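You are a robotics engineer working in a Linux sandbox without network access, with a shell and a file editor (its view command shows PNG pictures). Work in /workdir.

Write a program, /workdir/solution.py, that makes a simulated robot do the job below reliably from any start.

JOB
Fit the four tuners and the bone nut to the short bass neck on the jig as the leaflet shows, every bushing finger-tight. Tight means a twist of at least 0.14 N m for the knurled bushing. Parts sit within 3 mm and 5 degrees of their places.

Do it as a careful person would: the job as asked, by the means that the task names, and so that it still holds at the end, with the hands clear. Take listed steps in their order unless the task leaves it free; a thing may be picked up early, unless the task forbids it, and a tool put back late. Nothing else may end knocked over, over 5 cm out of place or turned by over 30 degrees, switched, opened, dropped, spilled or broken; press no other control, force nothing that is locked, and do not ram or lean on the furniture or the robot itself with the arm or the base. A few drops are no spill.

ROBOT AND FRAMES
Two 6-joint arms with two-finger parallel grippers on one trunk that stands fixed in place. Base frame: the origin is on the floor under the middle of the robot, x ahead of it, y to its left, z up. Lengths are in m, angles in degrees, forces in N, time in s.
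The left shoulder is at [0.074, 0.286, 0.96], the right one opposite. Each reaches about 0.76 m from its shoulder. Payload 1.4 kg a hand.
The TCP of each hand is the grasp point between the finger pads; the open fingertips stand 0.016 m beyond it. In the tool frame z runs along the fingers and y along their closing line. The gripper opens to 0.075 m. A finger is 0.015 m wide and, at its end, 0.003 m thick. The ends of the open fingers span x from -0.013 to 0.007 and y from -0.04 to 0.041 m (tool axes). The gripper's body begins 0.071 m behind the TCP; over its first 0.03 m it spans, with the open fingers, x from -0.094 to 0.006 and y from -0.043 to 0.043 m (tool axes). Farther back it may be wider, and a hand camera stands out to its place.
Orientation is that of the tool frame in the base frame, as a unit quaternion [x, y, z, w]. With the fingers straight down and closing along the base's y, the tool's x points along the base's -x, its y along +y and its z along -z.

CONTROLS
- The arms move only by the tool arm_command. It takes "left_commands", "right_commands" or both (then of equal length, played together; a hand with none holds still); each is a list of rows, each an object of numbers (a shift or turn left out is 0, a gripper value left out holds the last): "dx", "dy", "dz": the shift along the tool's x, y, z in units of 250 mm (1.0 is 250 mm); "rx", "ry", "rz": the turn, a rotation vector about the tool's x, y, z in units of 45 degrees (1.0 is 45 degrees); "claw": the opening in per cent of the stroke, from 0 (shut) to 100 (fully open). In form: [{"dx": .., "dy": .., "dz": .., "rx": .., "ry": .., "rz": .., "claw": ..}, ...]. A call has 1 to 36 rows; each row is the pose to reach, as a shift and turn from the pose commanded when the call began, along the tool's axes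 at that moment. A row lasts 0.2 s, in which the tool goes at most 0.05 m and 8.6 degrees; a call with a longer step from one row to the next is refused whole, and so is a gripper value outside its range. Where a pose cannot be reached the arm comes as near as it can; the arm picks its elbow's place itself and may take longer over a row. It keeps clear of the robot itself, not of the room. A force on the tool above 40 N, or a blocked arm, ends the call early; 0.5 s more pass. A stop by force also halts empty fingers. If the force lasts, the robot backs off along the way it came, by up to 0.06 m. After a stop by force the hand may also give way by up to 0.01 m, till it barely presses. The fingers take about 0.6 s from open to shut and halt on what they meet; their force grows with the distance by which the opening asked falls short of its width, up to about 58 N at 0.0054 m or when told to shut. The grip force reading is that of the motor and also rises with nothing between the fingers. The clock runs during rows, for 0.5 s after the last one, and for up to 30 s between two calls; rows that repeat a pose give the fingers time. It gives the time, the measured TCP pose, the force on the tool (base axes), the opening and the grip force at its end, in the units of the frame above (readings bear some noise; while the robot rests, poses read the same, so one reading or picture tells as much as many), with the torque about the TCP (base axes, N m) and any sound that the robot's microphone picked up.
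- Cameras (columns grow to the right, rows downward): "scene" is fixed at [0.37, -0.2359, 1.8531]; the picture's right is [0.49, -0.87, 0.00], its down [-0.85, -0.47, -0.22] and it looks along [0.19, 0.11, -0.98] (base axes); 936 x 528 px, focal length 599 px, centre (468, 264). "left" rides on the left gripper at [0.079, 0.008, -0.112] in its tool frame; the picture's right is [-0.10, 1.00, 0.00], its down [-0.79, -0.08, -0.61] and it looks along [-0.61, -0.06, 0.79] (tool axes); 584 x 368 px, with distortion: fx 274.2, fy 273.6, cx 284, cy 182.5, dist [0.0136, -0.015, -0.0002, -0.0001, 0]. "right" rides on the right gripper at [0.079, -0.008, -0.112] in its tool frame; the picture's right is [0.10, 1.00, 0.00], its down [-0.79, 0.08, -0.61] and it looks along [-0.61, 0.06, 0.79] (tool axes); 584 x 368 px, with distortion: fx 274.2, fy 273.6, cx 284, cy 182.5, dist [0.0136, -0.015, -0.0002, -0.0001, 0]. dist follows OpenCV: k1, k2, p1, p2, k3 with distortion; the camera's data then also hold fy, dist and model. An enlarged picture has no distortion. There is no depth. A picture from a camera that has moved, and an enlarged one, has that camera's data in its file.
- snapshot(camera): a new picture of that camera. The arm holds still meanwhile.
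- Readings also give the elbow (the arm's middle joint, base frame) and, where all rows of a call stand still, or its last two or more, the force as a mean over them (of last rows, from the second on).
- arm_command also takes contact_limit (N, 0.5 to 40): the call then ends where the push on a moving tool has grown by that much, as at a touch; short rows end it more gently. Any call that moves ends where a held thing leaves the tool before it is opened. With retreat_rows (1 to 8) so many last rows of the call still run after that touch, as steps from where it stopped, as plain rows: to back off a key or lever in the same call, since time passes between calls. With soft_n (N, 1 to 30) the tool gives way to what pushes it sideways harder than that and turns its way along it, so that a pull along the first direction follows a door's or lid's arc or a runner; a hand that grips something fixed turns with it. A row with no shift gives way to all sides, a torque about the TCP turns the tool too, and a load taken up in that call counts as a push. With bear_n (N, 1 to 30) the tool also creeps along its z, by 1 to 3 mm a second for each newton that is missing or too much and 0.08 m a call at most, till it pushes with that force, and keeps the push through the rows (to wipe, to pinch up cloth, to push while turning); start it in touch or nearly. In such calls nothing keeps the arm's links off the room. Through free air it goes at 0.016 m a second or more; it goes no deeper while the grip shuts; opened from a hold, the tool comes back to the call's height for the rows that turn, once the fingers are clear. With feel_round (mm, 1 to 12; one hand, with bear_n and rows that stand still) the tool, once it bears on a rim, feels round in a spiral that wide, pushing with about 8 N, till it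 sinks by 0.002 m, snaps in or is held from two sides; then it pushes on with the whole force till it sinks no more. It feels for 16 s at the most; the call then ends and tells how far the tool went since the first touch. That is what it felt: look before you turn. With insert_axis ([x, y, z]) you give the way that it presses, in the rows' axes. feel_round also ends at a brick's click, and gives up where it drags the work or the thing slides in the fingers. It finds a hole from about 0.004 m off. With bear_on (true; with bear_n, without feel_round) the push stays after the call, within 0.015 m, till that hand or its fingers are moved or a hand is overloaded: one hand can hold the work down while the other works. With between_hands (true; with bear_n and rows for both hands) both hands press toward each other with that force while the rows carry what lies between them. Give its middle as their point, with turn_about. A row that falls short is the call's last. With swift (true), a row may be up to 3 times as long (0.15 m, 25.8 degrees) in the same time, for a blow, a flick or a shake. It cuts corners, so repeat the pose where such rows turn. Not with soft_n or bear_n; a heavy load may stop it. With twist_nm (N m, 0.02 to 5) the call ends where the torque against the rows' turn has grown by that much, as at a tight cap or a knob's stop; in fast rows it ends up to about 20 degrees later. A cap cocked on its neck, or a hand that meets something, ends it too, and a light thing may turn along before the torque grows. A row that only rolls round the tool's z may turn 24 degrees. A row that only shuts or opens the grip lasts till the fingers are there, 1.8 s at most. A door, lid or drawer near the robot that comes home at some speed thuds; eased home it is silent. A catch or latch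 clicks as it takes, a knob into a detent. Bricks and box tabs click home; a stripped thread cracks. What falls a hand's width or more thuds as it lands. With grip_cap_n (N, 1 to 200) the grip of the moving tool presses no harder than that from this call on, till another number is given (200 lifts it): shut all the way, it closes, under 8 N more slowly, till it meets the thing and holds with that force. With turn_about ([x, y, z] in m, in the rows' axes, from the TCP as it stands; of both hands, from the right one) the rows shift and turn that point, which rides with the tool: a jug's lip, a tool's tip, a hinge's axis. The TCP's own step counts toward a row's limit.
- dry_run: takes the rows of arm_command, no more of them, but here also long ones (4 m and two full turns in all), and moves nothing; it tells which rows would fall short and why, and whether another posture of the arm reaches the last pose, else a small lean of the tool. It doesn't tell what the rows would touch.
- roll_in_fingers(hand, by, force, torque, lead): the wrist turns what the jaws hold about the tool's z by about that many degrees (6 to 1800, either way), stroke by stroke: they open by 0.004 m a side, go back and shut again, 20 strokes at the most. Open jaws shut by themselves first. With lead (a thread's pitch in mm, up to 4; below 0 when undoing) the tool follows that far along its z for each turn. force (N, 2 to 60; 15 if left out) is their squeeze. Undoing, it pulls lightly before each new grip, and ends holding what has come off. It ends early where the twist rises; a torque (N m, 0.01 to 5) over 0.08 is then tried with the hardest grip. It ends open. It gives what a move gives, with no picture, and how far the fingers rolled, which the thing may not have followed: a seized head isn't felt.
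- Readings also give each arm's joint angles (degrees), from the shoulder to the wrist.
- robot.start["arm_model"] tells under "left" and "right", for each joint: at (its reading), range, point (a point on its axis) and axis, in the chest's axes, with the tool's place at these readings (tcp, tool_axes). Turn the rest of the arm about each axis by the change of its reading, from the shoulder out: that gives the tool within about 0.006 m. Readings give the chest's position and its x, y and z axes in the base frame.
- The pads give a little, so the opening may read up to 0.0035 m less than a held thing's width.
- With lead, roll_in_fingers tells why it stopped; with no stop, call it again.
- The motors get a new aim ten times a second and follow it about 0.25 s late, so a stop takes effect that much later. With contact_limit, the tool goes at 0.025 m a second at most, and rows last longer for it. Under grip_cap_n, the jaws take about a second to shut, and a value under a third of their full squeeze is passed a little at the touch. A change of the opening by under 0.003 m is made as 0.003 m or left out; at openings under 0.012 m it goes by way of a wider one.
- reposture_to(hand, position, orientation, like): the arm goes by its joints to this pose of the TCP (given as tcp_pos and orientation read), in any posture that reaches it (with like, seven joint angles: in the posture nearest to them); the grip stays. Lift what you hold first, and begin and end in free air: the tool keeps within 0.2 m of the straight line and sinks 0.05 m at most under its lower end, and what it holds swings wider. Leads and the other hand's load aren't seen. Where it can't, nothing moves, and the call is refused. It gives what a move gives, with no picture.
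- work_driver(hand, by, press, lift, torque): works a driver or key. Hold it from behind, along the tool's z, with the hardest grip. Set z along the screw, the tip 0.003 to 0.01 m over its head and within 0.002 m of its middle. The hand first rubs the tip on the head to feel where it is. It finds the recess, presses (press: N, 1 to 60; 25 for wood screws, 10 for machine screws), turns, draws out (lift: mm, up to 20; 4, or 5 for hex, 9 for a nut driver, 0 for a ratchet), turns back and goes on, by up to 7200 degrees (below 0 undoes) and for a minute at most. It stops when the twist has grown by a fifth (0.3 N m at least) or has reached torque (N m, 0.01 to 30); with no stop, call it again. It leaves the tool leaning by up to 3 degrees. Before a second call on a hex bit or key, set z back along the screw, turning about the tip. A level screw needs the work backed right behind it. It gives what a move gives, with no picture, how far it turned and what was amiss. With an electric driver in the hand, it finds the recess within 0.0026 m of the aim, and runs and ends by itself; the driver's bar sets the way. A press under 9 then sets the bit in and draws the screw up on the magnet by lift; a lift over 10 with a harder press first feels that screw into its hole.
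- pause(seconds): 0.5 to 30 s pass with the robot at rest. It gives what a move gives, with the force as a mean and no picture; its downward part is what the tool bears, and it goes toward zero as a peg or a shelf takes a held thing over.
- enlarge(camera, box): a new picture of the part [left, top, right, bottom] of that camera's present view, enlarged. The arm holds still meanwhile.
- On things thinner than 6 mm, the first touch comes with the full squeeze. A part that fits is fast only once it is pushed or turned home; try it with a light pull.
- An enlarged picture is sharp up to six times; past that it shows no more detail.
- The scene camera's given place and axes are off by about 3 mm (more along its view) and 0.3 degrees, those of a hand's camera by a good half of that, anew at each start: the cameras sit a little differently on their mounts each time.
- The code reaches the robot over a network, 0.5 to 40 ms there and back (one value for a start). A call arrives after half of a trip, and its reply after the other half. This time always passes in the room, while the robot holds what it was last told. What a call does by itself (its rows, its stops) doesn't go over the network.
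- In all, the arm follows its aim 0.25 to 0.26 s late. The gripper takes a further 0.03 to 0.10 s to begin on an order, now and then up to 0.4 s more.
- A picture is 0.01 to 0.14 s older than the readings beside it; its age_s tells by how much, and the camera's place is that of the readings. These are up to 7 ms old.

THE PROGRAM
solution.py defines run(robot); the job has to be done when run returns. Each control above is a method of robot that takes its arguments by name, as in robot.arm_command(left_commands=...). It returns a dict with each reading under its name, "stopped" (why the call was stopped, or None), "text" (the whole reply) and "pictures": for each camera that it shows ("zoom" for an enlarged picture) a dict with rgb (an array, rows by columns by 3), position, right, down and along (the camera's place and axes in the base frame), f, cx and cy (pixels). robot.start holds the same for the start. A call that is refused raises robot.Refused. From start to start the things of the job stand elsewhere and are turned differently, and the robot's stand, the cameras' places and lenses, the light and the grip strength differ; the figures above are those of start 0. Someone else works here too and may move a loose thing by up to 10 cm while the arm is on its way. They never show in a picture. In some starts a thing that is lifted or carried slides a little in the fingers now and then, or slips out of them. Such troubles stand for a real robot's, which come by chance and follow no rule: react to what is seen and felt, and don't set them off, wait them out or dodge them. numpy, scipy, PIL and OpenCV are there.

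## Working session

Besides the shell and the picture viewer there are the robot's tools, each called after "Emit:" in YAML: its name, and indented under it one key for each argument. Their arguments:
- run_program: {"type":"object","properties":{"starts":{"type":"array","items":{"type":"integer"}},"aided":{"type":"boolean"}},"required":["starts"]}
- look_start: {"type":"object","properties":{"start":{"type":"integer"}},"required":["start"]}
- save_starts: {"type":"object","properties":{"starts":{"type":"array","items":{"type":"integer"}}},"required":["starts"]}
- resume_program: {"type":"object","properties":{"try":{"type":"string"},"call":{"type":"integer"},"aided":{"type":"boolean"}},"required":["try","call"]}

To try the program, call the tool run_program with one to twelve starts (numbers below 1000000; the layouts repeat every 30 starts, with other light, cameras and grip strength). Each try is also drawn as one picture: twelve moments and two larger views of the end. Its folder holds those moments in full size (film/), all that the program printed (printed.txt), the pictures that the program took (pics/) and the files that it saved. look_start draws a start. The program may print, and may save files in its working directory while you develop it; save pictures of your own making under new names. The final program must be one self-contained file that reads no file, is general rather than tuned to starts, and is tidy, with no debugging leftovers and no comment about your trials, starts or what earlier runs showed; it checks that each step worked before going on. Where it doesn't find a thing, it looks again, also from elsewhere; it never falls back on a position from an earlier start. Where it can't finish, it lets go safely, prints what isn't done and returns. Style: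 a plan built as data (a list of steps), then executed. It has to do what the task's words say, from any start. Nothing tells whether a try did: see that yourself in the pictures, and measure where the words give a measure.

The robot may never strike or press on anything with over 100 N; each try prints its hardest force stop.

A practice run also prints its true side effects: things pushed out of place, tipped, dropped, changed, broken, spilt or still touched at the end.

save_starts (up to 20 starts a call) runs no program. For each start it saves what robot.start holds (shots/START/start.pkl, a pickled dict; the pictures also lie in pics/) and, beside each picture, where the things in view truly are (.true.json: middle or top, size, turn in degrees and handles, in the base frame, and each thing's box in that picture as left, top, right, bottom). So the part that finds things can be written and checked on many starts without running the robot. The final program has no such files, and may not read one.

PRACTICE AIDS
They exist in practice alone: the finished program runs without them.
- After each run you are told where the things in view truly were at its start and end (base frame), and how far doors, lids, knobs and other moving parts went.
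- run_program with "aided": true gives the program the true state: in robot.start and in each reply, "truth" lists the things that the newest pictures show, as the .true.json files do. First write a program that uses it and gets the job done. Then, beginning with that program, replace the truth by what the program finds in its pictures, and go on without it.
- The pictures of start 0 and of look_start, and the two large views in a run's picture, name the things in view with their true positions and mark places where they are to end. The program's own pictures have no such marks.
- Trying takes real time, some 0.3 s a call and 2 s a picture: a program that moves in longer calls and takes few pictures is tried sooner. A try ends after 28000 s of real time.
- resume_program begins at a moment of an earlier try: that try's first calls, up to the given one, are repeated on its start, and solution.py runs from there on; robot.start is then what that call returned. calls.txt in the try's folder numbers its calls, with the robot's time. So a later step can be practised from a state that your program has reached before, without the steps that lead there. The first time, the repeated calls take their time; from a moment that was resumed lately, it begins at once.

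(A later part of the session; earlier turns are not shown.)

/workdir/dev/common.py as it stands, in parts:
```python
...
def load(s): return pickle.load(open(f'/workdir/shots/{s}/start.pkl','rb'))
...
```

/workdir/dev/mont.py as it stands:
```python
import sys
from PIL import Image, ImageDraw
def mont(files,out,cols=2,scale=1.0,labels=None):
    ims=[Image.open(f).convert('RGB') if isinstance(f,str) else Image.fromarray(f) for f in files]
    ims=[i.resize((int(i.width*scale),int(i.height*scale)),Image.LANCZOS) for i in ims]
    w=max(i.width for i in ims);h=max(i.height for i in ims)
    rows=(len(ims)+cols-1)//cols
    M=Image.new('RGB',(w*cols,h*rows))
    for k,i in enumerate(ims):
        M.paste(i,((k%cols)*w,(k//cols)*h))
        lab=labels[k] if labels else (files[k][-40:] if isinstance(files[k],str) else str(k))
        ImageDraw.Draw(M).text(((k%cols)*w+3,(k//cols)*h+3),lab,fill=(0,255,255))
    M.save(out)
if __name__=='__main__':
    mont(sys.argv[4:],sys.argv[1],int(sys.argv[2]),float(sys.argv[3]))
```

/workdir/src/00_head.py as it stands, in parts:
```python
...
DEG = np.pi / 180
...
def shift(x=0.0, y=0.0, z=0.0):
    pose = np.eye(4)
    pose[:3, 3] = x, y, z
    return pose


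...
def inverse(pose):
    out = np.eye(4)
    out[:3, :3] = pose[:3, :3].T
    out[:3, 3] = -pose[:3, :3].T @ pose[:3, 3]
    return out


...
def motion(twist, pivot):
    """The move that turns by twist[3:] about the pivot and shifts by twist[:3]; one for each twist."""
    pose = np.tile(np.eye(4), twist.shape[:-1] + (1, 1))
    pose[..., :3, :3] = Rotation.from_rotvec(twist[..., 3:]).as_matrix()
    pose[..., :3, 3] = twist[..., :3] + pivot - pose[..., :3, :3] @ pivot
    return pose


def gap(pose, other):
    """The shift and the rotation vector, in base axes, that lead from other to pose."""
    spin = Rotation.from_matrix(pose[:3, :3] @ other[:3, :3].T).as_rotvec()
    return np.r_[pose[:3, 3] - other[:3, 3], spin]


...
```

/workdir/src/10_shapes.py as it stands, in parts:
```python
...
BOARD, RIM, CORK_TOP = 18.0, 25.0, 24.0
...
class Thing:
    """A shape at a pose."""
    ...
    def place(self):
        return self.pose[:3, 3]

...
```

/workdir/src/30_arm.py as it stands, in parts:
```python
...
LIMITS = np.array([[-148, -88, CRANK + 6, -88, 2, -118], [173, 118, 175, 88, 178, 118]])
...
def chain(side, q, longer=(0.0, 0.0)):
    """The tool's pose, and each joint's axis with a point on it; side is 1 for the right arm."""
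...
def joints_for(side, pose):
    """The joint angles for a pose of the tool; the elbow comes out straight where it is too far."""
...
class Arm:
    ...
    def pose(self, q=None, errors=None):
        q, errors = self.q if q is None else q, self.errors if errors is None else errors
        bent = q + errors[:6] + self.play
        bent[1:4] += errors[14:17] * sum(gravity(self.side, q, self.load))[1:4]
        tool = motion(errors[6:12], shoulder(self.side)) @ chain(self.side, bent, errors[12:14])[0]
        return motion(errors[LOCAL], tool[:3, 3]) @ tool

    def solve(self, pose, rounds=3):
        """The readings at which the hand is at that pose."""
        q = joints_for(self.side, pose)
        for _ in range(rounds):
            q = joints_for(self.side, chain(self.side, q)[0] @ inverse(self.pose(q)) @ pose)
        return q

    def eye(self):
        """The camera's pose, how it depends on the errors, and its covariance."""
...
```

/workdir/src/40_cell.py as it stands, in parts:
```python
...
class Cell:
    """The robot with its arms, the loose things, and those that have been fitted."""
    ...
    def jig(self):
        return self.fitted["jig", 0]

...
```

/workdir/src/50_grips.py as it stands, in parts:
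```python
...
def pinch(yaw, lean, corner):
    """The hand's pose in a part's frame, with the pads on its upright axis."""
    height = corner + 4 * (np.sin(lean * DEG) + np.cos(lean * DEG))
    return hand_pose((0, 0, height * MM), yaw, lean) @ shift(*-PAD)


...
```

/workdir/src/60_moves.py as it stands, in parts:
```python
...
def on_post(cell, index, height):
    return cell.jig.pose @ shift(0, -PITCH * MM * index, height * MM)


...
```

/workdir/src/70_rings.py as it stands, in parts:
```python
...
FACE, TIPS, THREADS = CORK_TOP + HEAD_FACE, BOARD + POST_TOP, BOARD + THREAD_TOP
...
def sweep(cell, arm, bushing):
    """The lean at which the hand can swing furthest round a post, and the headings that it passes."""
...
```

```bash
cd /workdir; cat runs/021_start1/log.txt; echo; grep STROKE runs/020_start1/log.txt | cut -c1-200; grep -n "refit" runs/020_start1/log.txt | cut -c1-140 | awk 'NR%2==0'
```

```text
[3 9s] AT [ -0.   66.2  34.4  41.2 100.1  10.2] lag [ 0.   1.1 -2.3 -0.1  0.5  0.3]
[6 12s] c -0.1+1.4-0.6|-1.5 c -0.0+0.8-0.3|-0.9 c +0.0+0.2-0.1|-0.3
[12 19s] j3 0.4 rows 1   +0.0-0.0+0.1|-0.1   +0.0-0.1+0.0|-0.0   -0.0+0.0+0.0|-0.1   -0.0-0.3-0.0|+0.2   +0.1-0.2+0.1|+0.1   -0.1+0.2-0.0|-0.3 e 36.4
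[18 26s] j1 0.8 rows 1   +0.0+0.4-0.1|-0.5   -0.1+0.1-0.0|-0.2   +0.1+0.0+0.0|-0.1   -0.1+0.1-0.0|-0.2   +0.1-0.1+0.0|-0.0   +0.1+0.0-0.0|-0.1 e 36.8
[24 33s] j4 0.4 rows 1   -0.1+0.6-0.2|-0.7   +0.1-0.1+0.1|+0.0   -0.1+0.1-0.1|-0.2   +0.0-0.0+0.0|-0.1   -0.0+0.0+0.0|-0.1   -0.0+0.0-0.0|-0.1 e 37.4
[30 39s] j3 1.8 rows 1   +0.0+0.0+0.5|-0.1   +0.1-0.2-0.3|+0.1   -0.0+0.1+1.1|-0.2   +0.0-0.1-0.9|-0.0   -0.0+0.0-0.6|-0.1   -0.1+0.8+0.2|-0.9 e 38.0
[36 52s] j3 1.8 rows 6   +0.0-0.2+1.5|+0.1   +0.1-0.3-0.4|+0.2   -0.1+0.1+1.5|-0.2   +0.0-0.2-0.6|+0.1   +0.0-0.1-0.9|+0.0   -0.1+0.1+0.9|-0.2 e 37.4
[42 59s] j4 2.0 rows 1   -0.0-0.0-0.0|-0.1   +0.0-0.0-0.0|-0.1   +0.1-0.1+0.0|-0.0   -0.0+0.0-0.0|-0.1   +0.0-0.2+0.1|+0.1   -0.0+0.0+0.0|-0.1 e 37.1
[48 65s] j5 2.0 rows 1   +0.1-0.1-0.0|-0.0   -0.0+0.1-0.0|-0.2   +0.0-0.1+0.1|-0.0   -0.0+0.0-0.1|-0.1   -0.0-0.0-0.0|-0.1   +0.0+0.0+0.0|-0.1 e 37.0
[54 72s] j1 2.2 rows 1   +0.4+0.3-0.0|-0.4   -0.2-0.4+0.1|+0.3   +0.2+0.3-0.0|-0.4   -1.2+0.6-0.1|-0.7   -0.9+0.3+0.0|-0.4   +0.2+1.0-0.3|-1.1 e 39.1
[60 85s] j1 2.2 rows 6   +0.7-0.2-0.1|+0.1   -0.4-0.2+0.1|+0.1   +0.4-0.1+0.0|-0.0   -0.5-0.0-0.0|-0.1   +0.0-0.6+0.2|+0.5   +0.8+0.1+0.0|-0.2 e 38.1
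[66 92s] j2 1.6 rows 1   -0.1+1.1-0.1|+0.4   +0.1-2.7+0.6|+1.0   +0.0+0.0+0.0|+1.5   +0.0-0.7-0.0|-1.0   -0.1-0.8-0.1|-0.9   +0.0+1.2+0.0|+0.3 e 36.2
[72 104s] j2 1.6 rows 6   -0.1+2.9-0.6|-1.4   +0.0-2.0+0.4|+0.3   -0.0+1.8-0.1|-0.3   +0.1-2.0+0.2|+0.3   -0.0-2.8+0.4|+1.1   +0.0+1.5-0.1|-0.0 e 35.6
[73 110s] AT [ -0.1  65.6  34.5  41.1 134.6  49.5] lag [ 0.1  1.7 -2.3  0.1  1.1  1. ]
[76 113s] c -0.1-0.0-0.1|-0.1 c +0.1-0.2+0.1|+0.1 c -0.0-0.0-0.0|-0.1
[82 120s] j3 0.4 rows 1   -0.0-0.0+0.0|-0.1   +0.1-0.8+0.1|+0.7   -0.0-0.2+0.3|+0.1   -0.0-0.8-0.0|+0.7   -0.0-1.1+0.2|+1.0   +0.1-0.7+0.5|+0.6 e 30.7
[88 126s] j1 0.8 rows 1   +0.0+0.0+0.0|-0.1   -0.1-0.6+0.2|+0.5   +0.1-0.1+0.0|-0.0   -0.1+0.1-0.0|-0.2   +0.0-0.1+0.0|-0.0   +0.1-0.1+0.1|-0.1 e 29.9
[94 133s] j4 0.4 rows 1   -0.1+0.1-0.0|-0.2   +0.0-0.7-0.0|+0.6   -0.1+1.0-0.5|-1.1   +0.1-1.9+0.7|+1.8   -0.0+0.2-0.2|-0.3   +0.0-0.1+0.1|-0.0 e 28.5
[100 140s] j3 1.8 rows 1   -0.0+0.0+1.0|-0.1   -0.0-0.0-0.4|-0.1   -0.1+0.4+0.5|-0.5   +0.1-0.8-0.8|+0.7   +0.1-0.5-0.3|+0.4   -0.1+0.0+1.1|-0.2 e 27.6
[106 153s] j3 1.8 rows 6   +0.0-1.4+1.5|+1.3   +0.1-1.0-0.5|+0.9   -0.1-0.6+1.4|+0.5   +0.1+0.0-1.0|-0.1   +0.3-2.7+0.2|+2.6   -0.2+0.3+0.6|-0.4 e 22.2
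[112 159s] j4 2.0 rows 1   +0.1-0.4+0.1|+0.3   +0.0-1.9+0.4|+1.8   -0.0-1.8+0.6|+1.7   +0.0-0.9+0.7|+2.5   +0.2+1.3+0.3|+1.3   +0.0-0.0+0.1|+1.3 e 18.5
[118 166s] j5 2.0 rows 1   -0.1-0.7+0.5|+2.0   +0.1+0.7+0.2|+1.3   -0.0-0.9+0.6|+2.2   +0.5-1.7+1.6|+3.9   +0.4-0.3+1.0|+4.2   +0.2+1.8+0.3|+2.4 e 17.4
[124 173s] j1 2.2 rows 1   +1.3+0.6+0.1|+1.8   -0.5-0.5+1.0|+2.3   +1.6-0.2+0.8|+2.4   -0.3+0.5+0.9|+2.0   -0.1-0.7+1.1|+2.7   +0.7+2.8-0.2|-0.1 e 19.9
[130 186s] j1 2.2 rows 6   +0.9-0.9+0.2|+0.8   +0.5-3.0+1.7|+3.8   +1.3+2.9+0.1|+0.9   -0.2-1.5+1.0|+2.4   -0.0-0.1+0.5|+2.4   +1.2+2.1+0.4|+0.4 e 19.4
[136 192s] j2 1.6 rows 1   -0.0+0.1+0.4|+1.4   +0.0-2.0+0.8|+2.3   +0.0-0.1+0.4|+2.3   -0.1+0.2+0.8|+2.1   +0.2-0.0+0.3|+2.1   +0.1-0.2+0.2|+2.3 e 17.5
[142 205s] j2 1.6 rows 6   +0.0+1.5+0.1|+0.7   +0.0-0.1+0.0|+0.9   +0.0+1.2-0.0|+0.3   -0.1-1.4+0.4|+1.0   +0.1-0.4+0.5|+1.5   -0.1+3.4-0.9|-1.9 e 21.7

[372 494s] STROKE 0 w 19.5 miss [ 1.7 -1.9  0.4 -0.6 -1.  -0.7] lag [ 0.1  0.9 -0.1 -0.5 -1.7 -0.8] F [-4.3, -1.4, -0.4] M [0.0, -0.03, 0.1]
[383 516s] STROKE 1 w 13.5 miss [-12.9  -5.1 -11.3  -2.    3.1  -0.1] lag [-0.4  0.3  2.5  1.2 -1.2 -0.1] F [2.3, -1.1, 1.3] M [-0.01, -0.02, 0.07]
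[388 530s] STROKE 2 w 20.0 miss [-0.3 -1.  -4.3 -0.1 -0.3 -0.6] lag [-0.   1.3 -0.4 -0.1 -1.  -1.1] F [-4.5, -2.3, 1.1] M [0.03, 0.01, 0.08]
[392 544s] STROKE 3 w 20.0 miss [ 0.2 -2.8 -2.5 -0.6 -0.5 -0.8] lag [-0.1  1.2 -0.5 -0.1 -1.6 -0.9] F [-4.5, -0.7, 0.5] M [0.01, 0.04, 0.04]
[397 559s] STROKE 4 w 19.8 miss [-0.5 -1.8 -1.6 -0.4 -0.3 -0.7] lag [-0.   1.3 -0.6  0.2 -1.2 -1. ] F [-4.0, -1.6, -0.1] M [-0.02, 0.07, 0.07]
[400 572s] STROKE 5 w 19.8 miss [-1.6 -1.2 -2.7 -0.6 -0.1 -0.7] lag [-0.1  1.4 -0.9  0.6 -1.3 -1.1] F [-4.9, -1.4, 1.8] M [0.01, 0.04, 0.07]
[408 590s] STROKE 6 w 20.0 miss [ 0.3 -3.  -1.3 -0.5 -0.4 -1. ] lag [-0.1  2.  -2.2  1.1 -1.5 -1.3] F [-4.7, -2.0, 0.9] M [-0.01, 0.09, 0.11]
[413 605s] STROKE 7 w 20.0 miss [-0.2 -2.2 -0.2 -0.5 -0.6 -0.9] lag [-0.   1.  -0.3  0.1 -1.5 -1.2] F [-0.6, 0.5, 0.4] M [0.0, 0.02, 0.06]
[417 618s] STROKE 8 w 19.5 miss [-0.1 -1.5 -1.3 -0.5 -0.6 -0.6] lag [-0.1  0.4  1.  -0.9 -1.6 -0.8] F [-4.0, -2.0, 1.4] M [0.01, 0.0, 0.04]
[423 634s] STROKE 9 w 19.8 miss [-0.8 -1.9 -0.3 -0.7 -0.3 -0.7] lag [-0.1  1.1 -0.6  0.3 -1.4 -0.9] F [-4.6, -1.5, 0.7] M [0.03, -0.02, 0.08]
[429 650s] STROKE 10 w 20.0 miss [ 0.6 -2.   2.2 -0.7 -0.8 -0.7] lag [-0.   0.9 -0.3 -0.  -1.6 -0.9] F [-3.7, -1.8, 0.2] M [0.02, 0.0, 0.02]
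[432 663s] STROKE 11 w 19.8 miss [-1.4 -0.2 -3.2 -0.2 -0.2 -0.7] lag [-0.1  1.5 -1.   0.7 -1.  -1.4] F [-4.6, -2.3, 2.0] M [-0.01, 0.09, 0.09]
[436 678s] STROKE 12 w 19.8 miss [-0.4 -1.4 -0.8 -0.7 -0.1 -0.6] lag [-0.1  2.3 -3.   1.9 -1.5 -0.9] F [-3.9, -2.6, 0.4] M [0.02, 0.05, 0.08]
[439 690s] STROKE 13 w 19.8 miss [-1.3 -1.3 -1.7 -0.7 -0.3 -0.4] lag [-0.1  0.3  1.5 -1.  -1.4 -0.7] F [-5.0, -2.2, 0.5] M [-0.01, -0.03, 0.05]
[449 711s] STROKE 14 w 20.0 miss [-0.8 -1.5 -1.  -0.7 -0.5 -0.8] lag [-0.2  1.1 -0.5  0.  -1.6 -1.3] F [-4.4, -2.2, 0.4] M [-0.01, 0.04, 0.07]
[453 725s] STROKE 15 w 19.8 miss [-0.1 -1.8 -0.4 -0.5 -0.4 -0.7] lag [-0.1  1.3 -1.1  0.2 -1.4 -1.1] F [-4.1, -1.7, 0.7] M [0.02, 0.04, 0.03]
[458 740s] STROKE 16 w 19.8 miss [-1.  -0.9  0.3 -0.6 -0.3 -0.7] lag [-0.2  1.4 -1.4  0.9 -1.4 -1.3] F [-2.4, -0.6, -0.2] M [-0.05, -0.01, 0.05]
[465 757s] STROKE 17 w 20.0 miss [-1.2 -1.6  0.8 -0.8 -0.2 -0.9] lag [-0.1  1.7 -2.3  1.5 -1.6 -1.3] F [-2.7, -1.4, 0.0] M [0.02, 0.12, 0.04]
[469 771s] STROKE 18 w 20.0 miss [ 0.2 -2.3 -0.1 -0.8 -0.6 -0.8] lag [-0.1  1.3 -1.1  0.1 -1.7 -1.1] F [-4.8, -1.1, 0.8] M [0.01, 0.06, 0.06]
[474 786s] STROKE 19 w 19.8 miss [-0.3 -2.  -0.7 -0.5 -0.2 -0.7] lag [-0.   1.7 -2.   0.9 -1.4 -1.2] F [-4.9, -1.0, -0.8] M [-0.05, 0.09, 0.07]
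[478 800s] STROKE 20 w 20.0 miss [-4.1  2.  -0.8 -1.1  0.4 -0.4] lag [-0.6  1.8 -2.4  2.  -1.7 -1.3] F [-4.3, -2.9, -0.4] M [-0.02, 0.03, 0.12]
[484 816s] STROKE 21 w 20.0 miss [-4.4  1.9 -1.2 -1.   0.2 -0.5] lag [-0.6  1.  -0.8  1.  -1.7 -1.5] F [-3.3, -1.2, 0.1] M [0.01, 0.04, 0.19]
[492 834s] STROKE 22 w 20.0 miss [-2.7 -0.2 -1.2 -0.8 -0.  -0.7] lag [-0.3  1.3 -1.4  1.2 -1.8 -1.4] F [-3.6, -2.6, 0.5] M [-0.06, 0.02, 0.15]
[497 848s] STROKE 23 w 20.0 miss [-3.7  0.8 -0.2 -0.8 -0.1 -0.7] lag [-0.4  0.6  0.1  0.7 -1.7 -1.5] F [-3.2, -2.8, 0.7] M [-0.02, 0.07, 0.15]
[501 862s] STROKE 24 w 20.0 miss [-4.3  1.7 -1.1 -1.   0.4 -0.2] lag [-0.5  0.8 -0.3  0.7 -1.5 -0.9] F [-3.9, -3.0, -0.8] M [-0.01, 0.0, 0.17]
[507 879s] STROKE 25 w 19.8 miss [-5.3  2.2 -1.6 -0.9  0.5 -0.2] lag [-0.6  0.7  0.3  0.6 -1.4 -1. ] F [-3.6, -1.6, -0.2] M [0.0, 0.02, 0.16]
[511 892s] STROKE 26 w 19.8 miss [-5.4  2.5 -0.9 -1.   0.7 -0.1] lag [-0.6  1.2 -1.   1.6 -1.3 -0.9] F [-3.2, -3.4, -0.5] M [0.06, 0.02, 0.13]
10:[374 500s]  refit bushing [-0.   0.  -0.4  0.  -0.   0. ] q 0.48 n 35 at [-0.   0.  53.2]
18:[390 537s]  refit bushing [-0.   0.  -0.2 -0.  -0.   0. ] q 0.45 n 35 at [-0.   0.  53.1]
26:[399 565s]  refit bushing [-0.   0.  -0.3  0.  -0.  -0. ] q 0.60 n 34 at [-0.   0.  52.6]
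34:[410 596s]  refit bushing [-0.   0.  -0.3  0.  -0.   0. ] q 0.63 n 35 at [-0.   0.  51.9]
42:[419 624s]  refit bushing [-0.   0.  -0.3  0.  -0.   0. ] q 0.41 n 41 at [-0.1  0.  51.3]
50:[431 657s]  refit bushing [-0.  -0.  -0.3  0.  -0.  -0. ] q 0.76 n 36 at [-0.1  0.  50.8]
58:[438 684s]  refit bushing [-0.   0.  -0.4  0.  -0.   0. ] q 0.65 n 34 at [-0.1  0.  50.1]
66:[451 717s]  refit bushing [-0.   0.  -0.4  0.  -0.   0. ] q 0.54 n 41 at [-0.1  0.  49.4]
74:[460 746s]  refit bushing [-0.   0.  -0.3  0.  -0.  -0. ] q 0.70 n 37 at [-0.1  0.  48.8]
82:[471 777s]  refit bushing [-0.   0.  -0.2  0.   0.   0. ] q 0.63 n 37 at [-0.1  0.  48.2]
90:[480 806s]  refit bushing [-0.   0.  -0.2  0.  -0.  -0. ] q 0.73 n 35 at [-0.2  0.  47.7]
98:[494 840s]  refit bushing [-0.  0.  0. -0.  0. -0.] q 0.64 n 40 at [-0.2  0.  47.7]
106:[503 869s]  refit bushing [-0.   0.   0.1 -0.  -0.  -0. ] q 0.68 n 38 at [-0.2  0.1 47.7]
114:[513 898s]  refit bushing [-0.   0.  -0.1 -0.  -0.  -0. ] q 0.71 n 38 at [-0.2  0.1 47.7]
```

```bash
cd /workdir; sed -n 1,12p runs/021_start1/calls.txt | cut -c1-400; ls runs/021_start1; cat dev/lib.py
```

```text
1 1.8 s reposture_to
2 3.8 s reposture_to
3 9.2 s arm_command
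4 10.3 s arm_command
5 11.4 s arm_command
6 12.5 s arm_command
7 13.6 s arm_command
8 14.7 s arm_command
9 15.8 s arm_command
10 17.0 s arm_command
11 18.1 s arm_command
12 19.2 s arm_command
calls.txt
film
film.png
log.pkl
log.txt
pics
printed.txt
sends.pkl
solution.py
import glob,pickle,json,time,sys
for _f in sorted(glob.glob('/workdir/src/*.py')): exec(compile(open(_f).read(),_f,'exec'))
from PIL import Image
from mont import mont
np.set_printoptions(linewidth=200,suppress=True,precision=2)
def truth(s): return json.load(open(f'/workdir/shots/{s}/pics/000_scene.true.json'))['things']
def overlay(view,things,others=(),k=1,crop=None,flip=False,spacing=4):
    im=view.rgb.clip(0,255).astype(np.uint8)
    im=cv2.resize(im,None,fx=k,fy=k,interpolation=cv2.INTER_CUBIC)
    e=Edges(view,list(things),list(others),spacing)
    if len(e.points):
        f,c=e.offsets(np.eye(4),2)
        for p,ff,cc in zip(view.project(e.points),f,c):
            col=(0,255,0) if cc>0.3 and abs(ff)<1 else (255,0,0) if cc>0.3 else (0,80,255)
            x,y=int(p[0]*k),int(p[1]*k); im[max(y-(k>1),0):y+1,max(x-(k>1),0):x+1]=col
    if crop is not None: im=im[crop[1]*k:crop[3]*k,crop[0]*k:crop[2]*k]
    return np.ascontiguousarray(im[::-1,::-1] if flip else im)
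def flat(view,z,x0,x1,y0,y1,res):
    X,Y=np.meshgrid(np.arange(x1,x0,-res),np.arange(y1,y0,-res),indexing='ij')
    return view.colours(view.project(np.stack([X,Y,np.full_like(X,z)],-1)),0.3).astype(np.uint8)
def from_truth(T):
    out=[]
    for t in T:
        c=t['centre'];n=t['name'];y=t['yaw']
        if n=='short bass neck': out.append(Thing('neck',standing(c[0],c[1],y+90)@shift(0.0175,0.2645)))
        if n=='bass tuner': out.append(Thing('tuner',standing(c[0],c[1],y+90)@shift(-0.0205)))
        if n=='washer': out.append(Thing('washer',standing(c[0],c[1],0,0.015)))
        if n=='knurled bushing': out.append(Thing('bushing',standing(c[0],c[1])))
        if n=='bone nut': out.append(Thing('nut',standing(c[0],c[1],y+90)))
    w=[t for t in out if t.kind=='washer']
    out.append(Thing('rest',standing(*w[0].place[:2],np.degrees(np.arctan2(*(w[0].place-w[-1].place)[[1,0]]))-90)))
    return out
BENCHT=Thing('bench',standing(0.6,0))
def unpack(d):
    v=View.__new__(View);v.rgb=cv2.imdecode(d['jpg'],1);v.size=np.array(v.rgb.shape[1::-1]);v.focal,v.centre,v.bend,v.pose,v.blurred=d['focal'],d['centre'],d['bend'],d['pose'].copy(),{}
    return v
def cell_of(st):
    c=Cell.__new__(Cell);c.loose=[Thing(*t) for t in st['loose']];c.walls=[Thing(*t) for t in st['walls']];c.fitted={k:Thing(k[0],p) for k,p in st['fitted'].items()};c.arms=[]
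    for d in st['arms']:
        a=Arm.__new__(Arm);a.__dict__.update(d);c.arms.append(a)
        if a.held: a.held=Thing(a.held,a.pose()@a.grip)
    return c
def log(run): return pickle.load(open(glob.glob(f'/workdir/runs/{run}*/log.pkl')[0],'rb'))
def shown(e,k=1,crop=None,bare=False):
    c=cell_of(e.get('after',e['state']));v=unpack(e['view']);T=c.things+[a.held for a in c.arms if a.held]
    for a in c.arms:
        if a.name==e['arm']: v.pose=a.pose()@a.mount
        if a.mount is not None: T+=hand_parts(a.pose(),a.width)
    return overlay(v,[] if bare else T,[GROUND],k,crop,bool(e['arm']))
```

```bash
cd /workdir/dev; cat > t32.py <<'E'
from lib import *
S=pickle.load(open('/workdir/runs/021_start1/sends.pkl','rb'))
def rows_of(d):
    side=d['side'];poses,last=[chain(side,d['aim0'])[0]],d['aim0']
    for aim in d['aims']:
        aim=np.clip(aim,*LIMITS)
        for count in itertools.count(1):
            steps=[chain(side,q)[0] for q in np.linspace(last,aim,count+1)]
            gaps=np.array([gap(b,a) for a,b in zip(steps,steps[1:])]).reshape(-1,2,3)
            if (np.linalg.norm(gaps,axis=2)<d['pace']*np.array([0.049,8.4*DEG])).all(): break
        poses,last=poses+steps[1:],aim
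    poses+=poses[-1:]*d['hold']
    return [gap(inverse(poses[f])@poses[min(f+36,len(poses)-1)],np.eye(4)) for f in range(0,len(poses)-1,36)],last
for qt,qr in [(0,0),(1e-4,1e-4),(1e-3,1e-3),(1e-3,1e-2),(1e-2,1e-2),(.004,1/45),(.0004,.1/45),(.002,.01)]:
    T=chain(-1,S[0]['aim0'])[0];err=[]
    for d in S[:72]:
        R,last=rows_of(d)
        for t in R:
            t=t/np.repeat([.25,45*DEG],3)
            if qt: t=np.r_[np.round(t[:3]/qt)*qt,np.round(t[3:]/qr)*qr]
            T=T@motion(t*np.repeat([.25,45*DEG],3),np.zeros(3))
        a=joints_for(-1,T);pred=np.clip(d['q0'][2],a[2]-.6,a[2]+.82);err.append(d['q1'][2]-pred)
    print(qt,qr,np.std(err),np.mean(err))
# FK residual of raw readings
for d in S[:12]+S[70:100]: print(d['n'],d['q1'],d['aims'][-1]-d['q1'],d['force'])
E
python t32.py
```

```text
0 0 0.6056104600237029 0.05677797635005434
0.0001 0.0001 0.608457462318828 0.04174268253011131
0.001 0.001 0.6888379250299446 0.25838098488402356
0.001 0.01 1.459891881006521 -2.9418903315446236
0.01 0.01 2.3783089499307897 -5.199797858806965
0.004 0.022222222222222223 3.442901803477543 3.12601052904823
0.0004 0.0022222222222222222 0.6290869945624906 0.021635439313354432
0.002 0.01 1.6934184885666785 -3.342366079035658
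3 [ -0.05  66.24  34.44  41.23 100.11  10.2 ] [ 0.05  1.08 -2.26 -0.12  0.52  0.3 ] [-4.4, 0.4, 0.4]
4 [ -0.1   66.09  35.8   40.6  100.1   10.2 ] [ 0.05 -0.13 -1.47  0.58  0.01 -0.  ] [4.3, -0.1, 0.0]
5 [ -0.12  66.05  36.6   40.33 100.11  10.2 ] [ 0.02 -0.24 -0.92  0.22 -0.01  0.  ] [5.4, -0.3, 0.4]
6 [ -0.19  66.08  36.8   40.21 100.1   10.2 ] [ 0.08 -0.29 -0.31  0.07  0.01 -0.  ] [4.0, 1.1, 0.9]
7 [ -0.22  66.08  36.79  40.3  100.11  10.2 ] [ 0.02 -0.28 -0.1   0.27 -0.01  0.  ] [3.1, 0.7, 0.1]
8 [ -0.25  66.12  36.71  40.3  100.09  10.2 ] [ 0.03 -0.31 -0.03 -0.45  0.02 -0.  ] [-3.6, -0.7, -1.6]
9 [ -0.22  66.11  36.72  40.31 100.11  10.2 ] [-0.02 -0.27 -0.12  0.34 -0.02  0.01] [-1.6, 0.2, -0.6]
10 [ -0.23  66.08  36.39  40.3  100.11  10.2 ] [ 0.01 -0.24  0.21 -0.44 -0.    0.  ] [3.0, -0.1, 0.6]
11 [ -0.28  66.18  36.2   40.41 100.1   10.2 ] [ 0.05 -0.37  0.09 -0.56  0.01 -0.  ] [-3.8, 0.4, 0.0]
12 [ -0.27  66.08  36.38  40.38 100.09  10.2 ] [-0.01 -0.18 -0.29  0.38  0.   -0.  ] [0.2, -0.2, 0.6]
13 [ -0.2   66.12  36.73  40.33 100.1   10.2 ] [-0.07  0.48 -0.46  0.   -0.01  0.  ] [-0.2, 0.5, 0.4]
14 [ -0.12  66.03  36.8   40.28 100.1   10.2 ] [-0.09 -0.98 -0.18 -0.   -0.   -0.  ] [1.9, 0.2, -0.5]
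73 [ -0.13  65.61  34.5   41.09 134.6   49.5 ] [ 0.13  1.71 -2.32  0.07  1.12  1.  ] [-5.2, -0.2, -0.8]
74 [ -0.22  65.48  34.49  41.   134.61  49.5 ] [ 0.09 -0.14 -0.1   0.04 -0.01  0.  ] [2.8, -0.1, 1.2]
75 [ -0.27  65.58  34.3   41.11 134.6   49.5 ] [ 0.05 -0.37  0.08 -0.15  0.01  0.  ] [-3.3, 0.5, -1.4]
76 [ -0.28  65.58  34.29  41.1  134.6   49.5 ] [ 0.01 -0.27 -0.1  -0.03  0.   -0.  ] [-1.8, -0.3, -0.9]
77 [ -0.23  65.56  34.29  41.11 134.61  49.5 ] [-0.05 -0.25 -0.11  0.35 -0.02  0.  ] [-2.8, -0.5, -1.2]
78 [ -0.22  65.62  33.49  41.17 134.59  49.51] [-0.01 -0.33  0.69 -0.51  0.02 -0.01] [-3.5, -0.2, -0.8]
79 [ -0.22  65.61  33.31  41.5  134.6   49.5 ] [ 0.01 -0.26  0.07  0.02 -0.01  0.01] [-3.7, 0.4, -1.9]
80 [ -0.23  65.59  32.49  41.5  134.61  49.5 ] [ 0.01 -0.25  0.7  -0.44 -0.   -0.  ] [0.2, -0.6, 0.2]
81 [ -0.23  65.59  31.39  41.69 134.61  49.5 ] [-0.   -0.27  1.   -0.64  0.   -0.  ] [2.0, -0.8, 0.9]
82 [ -0.24  65.69  30.7   42.21 134.61  49.5 ] [ 0.01 -0.37  0.58 -0.17 -0.01  0.  ] [-3.5, 0.3, -1.1]
83 [ -0.22  65.69  30.7   42.21 134.61  49.5 ] [-0.02  0.52 -0.11 -0.05  0.   -0.  ] [-2.4, -0.1, -1.0]
84 [ -0.24  65.61  30.09  42.38 134.6   49.5 ] [ 0.02 -0.99  0.5  -0.22  0.01 -0.01] [-0.6, -0.8, -0.2]
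85 [ -0.25  65.72  30.02  42.41 134.59  49.5 ] [ 0.01  0.41 -0.04 -0.08  0.01  0.  ] [-4.8, 0.0, -0.7]
86 [ -0.23  65.59  30.08  42.37 134.6   49.5 ] [-0.02 -0.94 -0.17 -0.01 -0.01 -0.  ] [0.8, -0.5, -0.9]
87 [ -0.23  65.62  30.    42.39 134.6   49.5 ] [ 0.   -1.1  -0.03 -0.06  0.    0.  ] [-1.7, -0.3, -1.7]
88 [ -0.22  65.74  29.95  42.44 134.61  49.49] [-0.01  0.41 -0.06 -0.1  -0.01  0.01] [-4.9, -0.4, -0.5]
89 [ -0.23  65.64  30.03  42.42 134.6   49.5 ] [ 0.01 -0.18 -0.2  -0.03  0.4  -0.  ] [-0.7, 0.7, -0.8]
90 [ -0.2   65.69  29.28  42.38 134.6   49.5 ] [-0.03 -0.32  0.64 -0.02 -0.39 -0.01] [-1.8, -0.3, -0.3]
91 [ -0.21  65.59  30.29  41.89 134.6   49.5 ] [ 0.02 -0.18 -1.12  0.44  0.39  0.  ] [-0.2, -0.2, -0.7]
92 [ -0.2   65.74  28.39  42.56 134.58  49.51] [-0.01 -0.42  1.79 -0.72 -0.38 -0.01] [-0.8, 0.9, -0.4]
93 [ -0.22  65.7   28.59  42.39 134.6   49.5 ] [ 0.02 -0.23 -0.31  0.12 -0.42  0.01] [1.7, -0.6, -0.5]
94 [ -0.24  65.73  28.5   42.47 134.6   49.51] [ 0.02 -0.31 -0.02 -0.14  0.41 -0.  ] [-2.5, 1.8, -0.8]
95 [ -0.23  65.71  28.52  43.52 134.61  49.5 ] [-0.01 -0.25 -0.13  0.7  -0.01  0.01] [-1.8, -0.2, -1.1]
96 [ -0.27  65.69  28.49  43.09 134.59  49.5 ] [ 0.04 -0.25 -0.08 -1.42  0.02 -0.01] [-1.5, -0.4, -1.5]
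97 [ -0.29  65.58  28.87  43.57 134.59  49.5 ] [ 0.02 -0.16 -0.5   1.26 -0.   -0.  ] [3.9, -0.3, 0.6]
98 [ -0.29  65.65  28.04  42.82 134.59  49.5 ] [-0.   -0.34  0.73 -1.09  0.    0.01] [2.8, 0.0, -0.5]
99 [ -0.28  65.75  27.52  42.5  134.59  49.5 ] [-0.01 -0.37  0.4  -1.53  0.01 -0.  ] [-2.9, 0.7, -0.7]
100 [ -0.27  65.68  27.57  43.57 134.59  49.51] [-0.01 -0.2  -0.16  0.67 -0.   -0.  ] [-1.7, 0.4, -0.2]
101 [ -0.27  65.7   26.19  45.09 134.59  49.5 ] [-0.01 -0.28  1.27  0.23 -0.    0.  ] [2.0, -0.5, 0.8]
102 [ -0.24  65.84  25.21  44.59 134.6   49.5 ] [-0.03 -0.42  0.87 -1.35 -0.01  0.  ] [-2.6, 0.5, -1.5]
```

```bash
cd /workdir/dev; cat > t33.py <<'E'
from lib import *
S=[]
for f in sorted(glob.glob('/workdir/runs/*/sends.pkl')): S+=[dict(d,run=f.split('/')[3]) for d in pickle.load(open(f,'rb'))]
print(len(S))
import collections
for by in ('fingers','step','press','let_go'):
  for lo,hi in ((0,28),(28,33),(33,38),(38,45),(45,60),(60,180)):
    D=[d for d in S if d['by'][0]==by and lo<d['q0'][2]<=hi and (by!='step' or abs(d['aims'][-1][2]-d['q0'][2]-d['bias'][2]+.11)<.3)]
    if D:
        e=np.array([(d['q1']-d['q0'])[2] for d in D]);print(by,lo,hi,len(D),'mean %.2f sd %.2f'%(e.mean(),e.std()),np.round(e[:16],1))
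E
python t33.py
```

```text
460
fingers 0 28 1 mean 0.02 sd 0.00 [0.]
fingers 33 38 2 mean -0.01 sd 0.00 [-0. -0.]
fingers 38 45 4 mean -0.17 sd 0.31 [-0.7 -0.   0.  -0. ]
fingers 45 60 2 mean -0.06 sd 0.05 [-0.  -0.1]
fingers 60 180 8 mean -0.02 sd 0.05 [-0.  -0.1 -0.1  0.1 -0.  -0.  -0.  -0. ]
step 28 33 5 mean -0.53 sd 1.24 [ 0.4  0.9 -1.  -2.6 -0.3]
step 33 38 10 mean -0.89 sd 0.87 [-2.4 -1.  -0.  -0.4 -0.5 -1.5 -0.  -2.4 -0.6 -0.1]
step 38 45 83 mean -0.27 sd 0.44 [-0.  -0.  -0.1 -0.1 -0.4 -1.3 -0.   0.1 -0.6 -0.  -0.   0.1  0.1 -0.  -0.3  0.1]
step 45 60 11 mean -0.10 sd 0.20 [ 0.1  0.1 -0.1 -0.1 -0.  -0.3  0.  -0.  -0.1 -0.7  0. ]
step 60 180 22 mean -0.03 sd 0.04 [-0.   0.  -0.   0.  -0.1 -0.  -0.  -0.  -0.2 -0.  -0.1 -0.  -0.  -0.  -0.  -0.1]
press 28 33 2 mean -0.39 sd 0.09 [-0.5 -0.3]
press 38 45 8 mean -0.26 sd 0.36 [-0.5 -0.3  0.2  0.4 -0.6 -0.3 -0.1 -0.8]
press 45 60 2 mean 0.02 sd 0.02 [-0.  0.]
let_go 0 28 1 mean -1.50 sd 0.00 [-1.5]
let_go 38 45 6 mean -0.23 sd 0.54 [ 0.5  0.  -0.  -1.2 -0.  -0.7]
let_go 45 60 1 mean -0.41 sd 0.00 [-0.4]
```

```bash
cd /workdir/dev; cat > t34.py <<'E'
from lib import *
LAY=pickle.load(open('layouts.pkl','rb'))
class R: pass
for n in sorted(LAY):
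    r=R();r.start=pickle.load(open(f'/workdir/shots/{n}/start.pkl','rb'))
    c=Cell(r);L=LAY[n];c.fitted['jig',0]=[Thing(*t) for t in L if t[0]=='jig'][0]
    c.walls=[Thing('rear',c.jig.pose)]
    c.fitted['neck',0]=Thing('neck',c.jig.pose@shift(z=.024))
    for i in range(4):
        c.fitted['tuner',i]=Thing('tuner',on_post(c,i,BOARD));c.fitted['washer',i]=Thing('washer',on_post(c,i,FACE));c.fitted['bushing',i]=Thing('bushing',on_post(c,i,53.5))
    out=[]
    for i in (0,3):
        b=c.fitted['bushing',i];keep=c.fitted.pop(('tuner',i))
        c.fitted['tuner',i]=keep
        for arm in c.arms:
            lean,yaws=sweep(c,arm,b)
            if yaws:
                Q=np.array([arm.solve(b.pose@pinch(y,lean,2)) for y in yaws])
                out.append('%d%s lean %d yaw %d..%d (%d) elbow %.0f/%.0f/%.0f'%(i,arm.name[0],lean,yaws[0],yaws[-1],yaws[0]-yaws[-1],Q[0,2],Q[:,2].max(),Q[-1,2]))
    print(n,c.jig.place[:2],' | '.join(out))
E
python t34.py
```

```text
0 [0.71 0.17] 0l lean 64 yaw 36..-60 (96) elbow 40/78/36 | 3l lean 64 yaw 12..-54 (66) elbow 31/59/37 | 3r lean 64 yaw 42..12 (30) elbow 33/40/32
1 [0.66 0.42] 0l lean 48 yaw 66..-42 (108) elbow 29/77/37 | 3l lean 56 yaw 60..-60 (120) elbow 34/92/47
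2 [0.66 0.37] 0l lean 52 yaw 66..-54 (120) elbow 34/86/29 | 3l lean 52 yaw 54..-66 (120) elbow 30/86/33
3 [0.61 0.42] 0l lean 48 yaw 78..-60 (138) elbow 46/96/27 | 3l lean 40 yaw 72..-72 (144) elbow 27/89/40
4 [0.66 0.42] 0l lean 48 yaw 66..-42 (108) elbow 31/78/36 | 3l lean 52 yaw 60..-60 (120) elbow 29/88/41
5 [0.66 0.41] 0l lean 48 yaw 66..-42 (108) elbow 29/77/37 | 3l lean 52 yaw 60..-60 (120) elbow 25/87/41
6 [0.71 0.37] 0l lean 60 yaw 54..-42 (96) elbow 39/77/38 | 3l lean 64 yaw 48..-54 (102) elbow 27/82/46
7 [0.61 0.37] 0l lean 40 yaw 78..-66 (144) elbow 36/88/25 | 3l lean 36 yaw 66..-78 (144) elbow 25/82/30
8 [0.71 0.37] 0l lean 60 yaw 54..-42 (96) elbow 37/77/38 | 3l lean 60 yaw 42..-54 (96) elbow 37/77/37
9 [0.71 0.26] 0l lean 60 yaw 42..-54 (96) elbow 43/76/27 | 3l lean 64 yaw 30..-54 (84) elbow 30/71/46
10 [0.66 0.41] 0l lean 52 yaw 66..-48 (114) elbow 40/84/28 | 3l lean 56 yaw 60..-60 (120) elbow 34/92/48
11 [0.71 0.32] 0l lean 60 yaw 48..-48 (96) elbow 45/79/38 | 3l lean 60 yaw 36..-54 (90) elbow 36/74/43
12 [0.71 0.42] 0l lean 60 yaw 54..-36 (90) elbow 38/72/30 | 3l lean 60 yaw 48..-48 (96) elbow 32/77/41
13 [0.61 0.36] 0l lean 32 yaw 78..-66 (144) elbow 27/76/26 | 3l lean 40 yaw 66..-78 (144) elbow 27/88/39
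14 [0.66 0.37] 0l lean 52 yaw 66..-54 (120) elbow 34/87/34 | 3l lean 52 yaw 54..-66 (120) elbow 29/87/36
15 [0.71 0.41] 0l lean 64 yaw 54..-42 (96) elbow 52/81/33 | 3l lean 60 yaw 48..-54 (102) elbow 38/80/33
16 [0.61 0.47] 0l lean 44 yaw 84..-48 (132) elbow 30/87/35 | 3l lean 40 yaw 78..-72 (150) elbow 32/90/26
17 [0.71 0.37] 0l lean 60 yaw 54..-42 (96) elbow 35/76/34 | 3l lean 60 yaw 42..-54 (96) elbow 37/76/34
18 [0.71 0.31] 0l lean 64 yaw 54..-48 (102) elbow 32/83/46 | 3l lean 60 yaw 36..-54 (90) elbow 30/73/41
19 [0.66 0.37] 0l lean 52 yaw 66..-48 (114) elbow 25/85/45 | 3l lean 56 yaw 54..-66 (120) elbow 32/90/37
```

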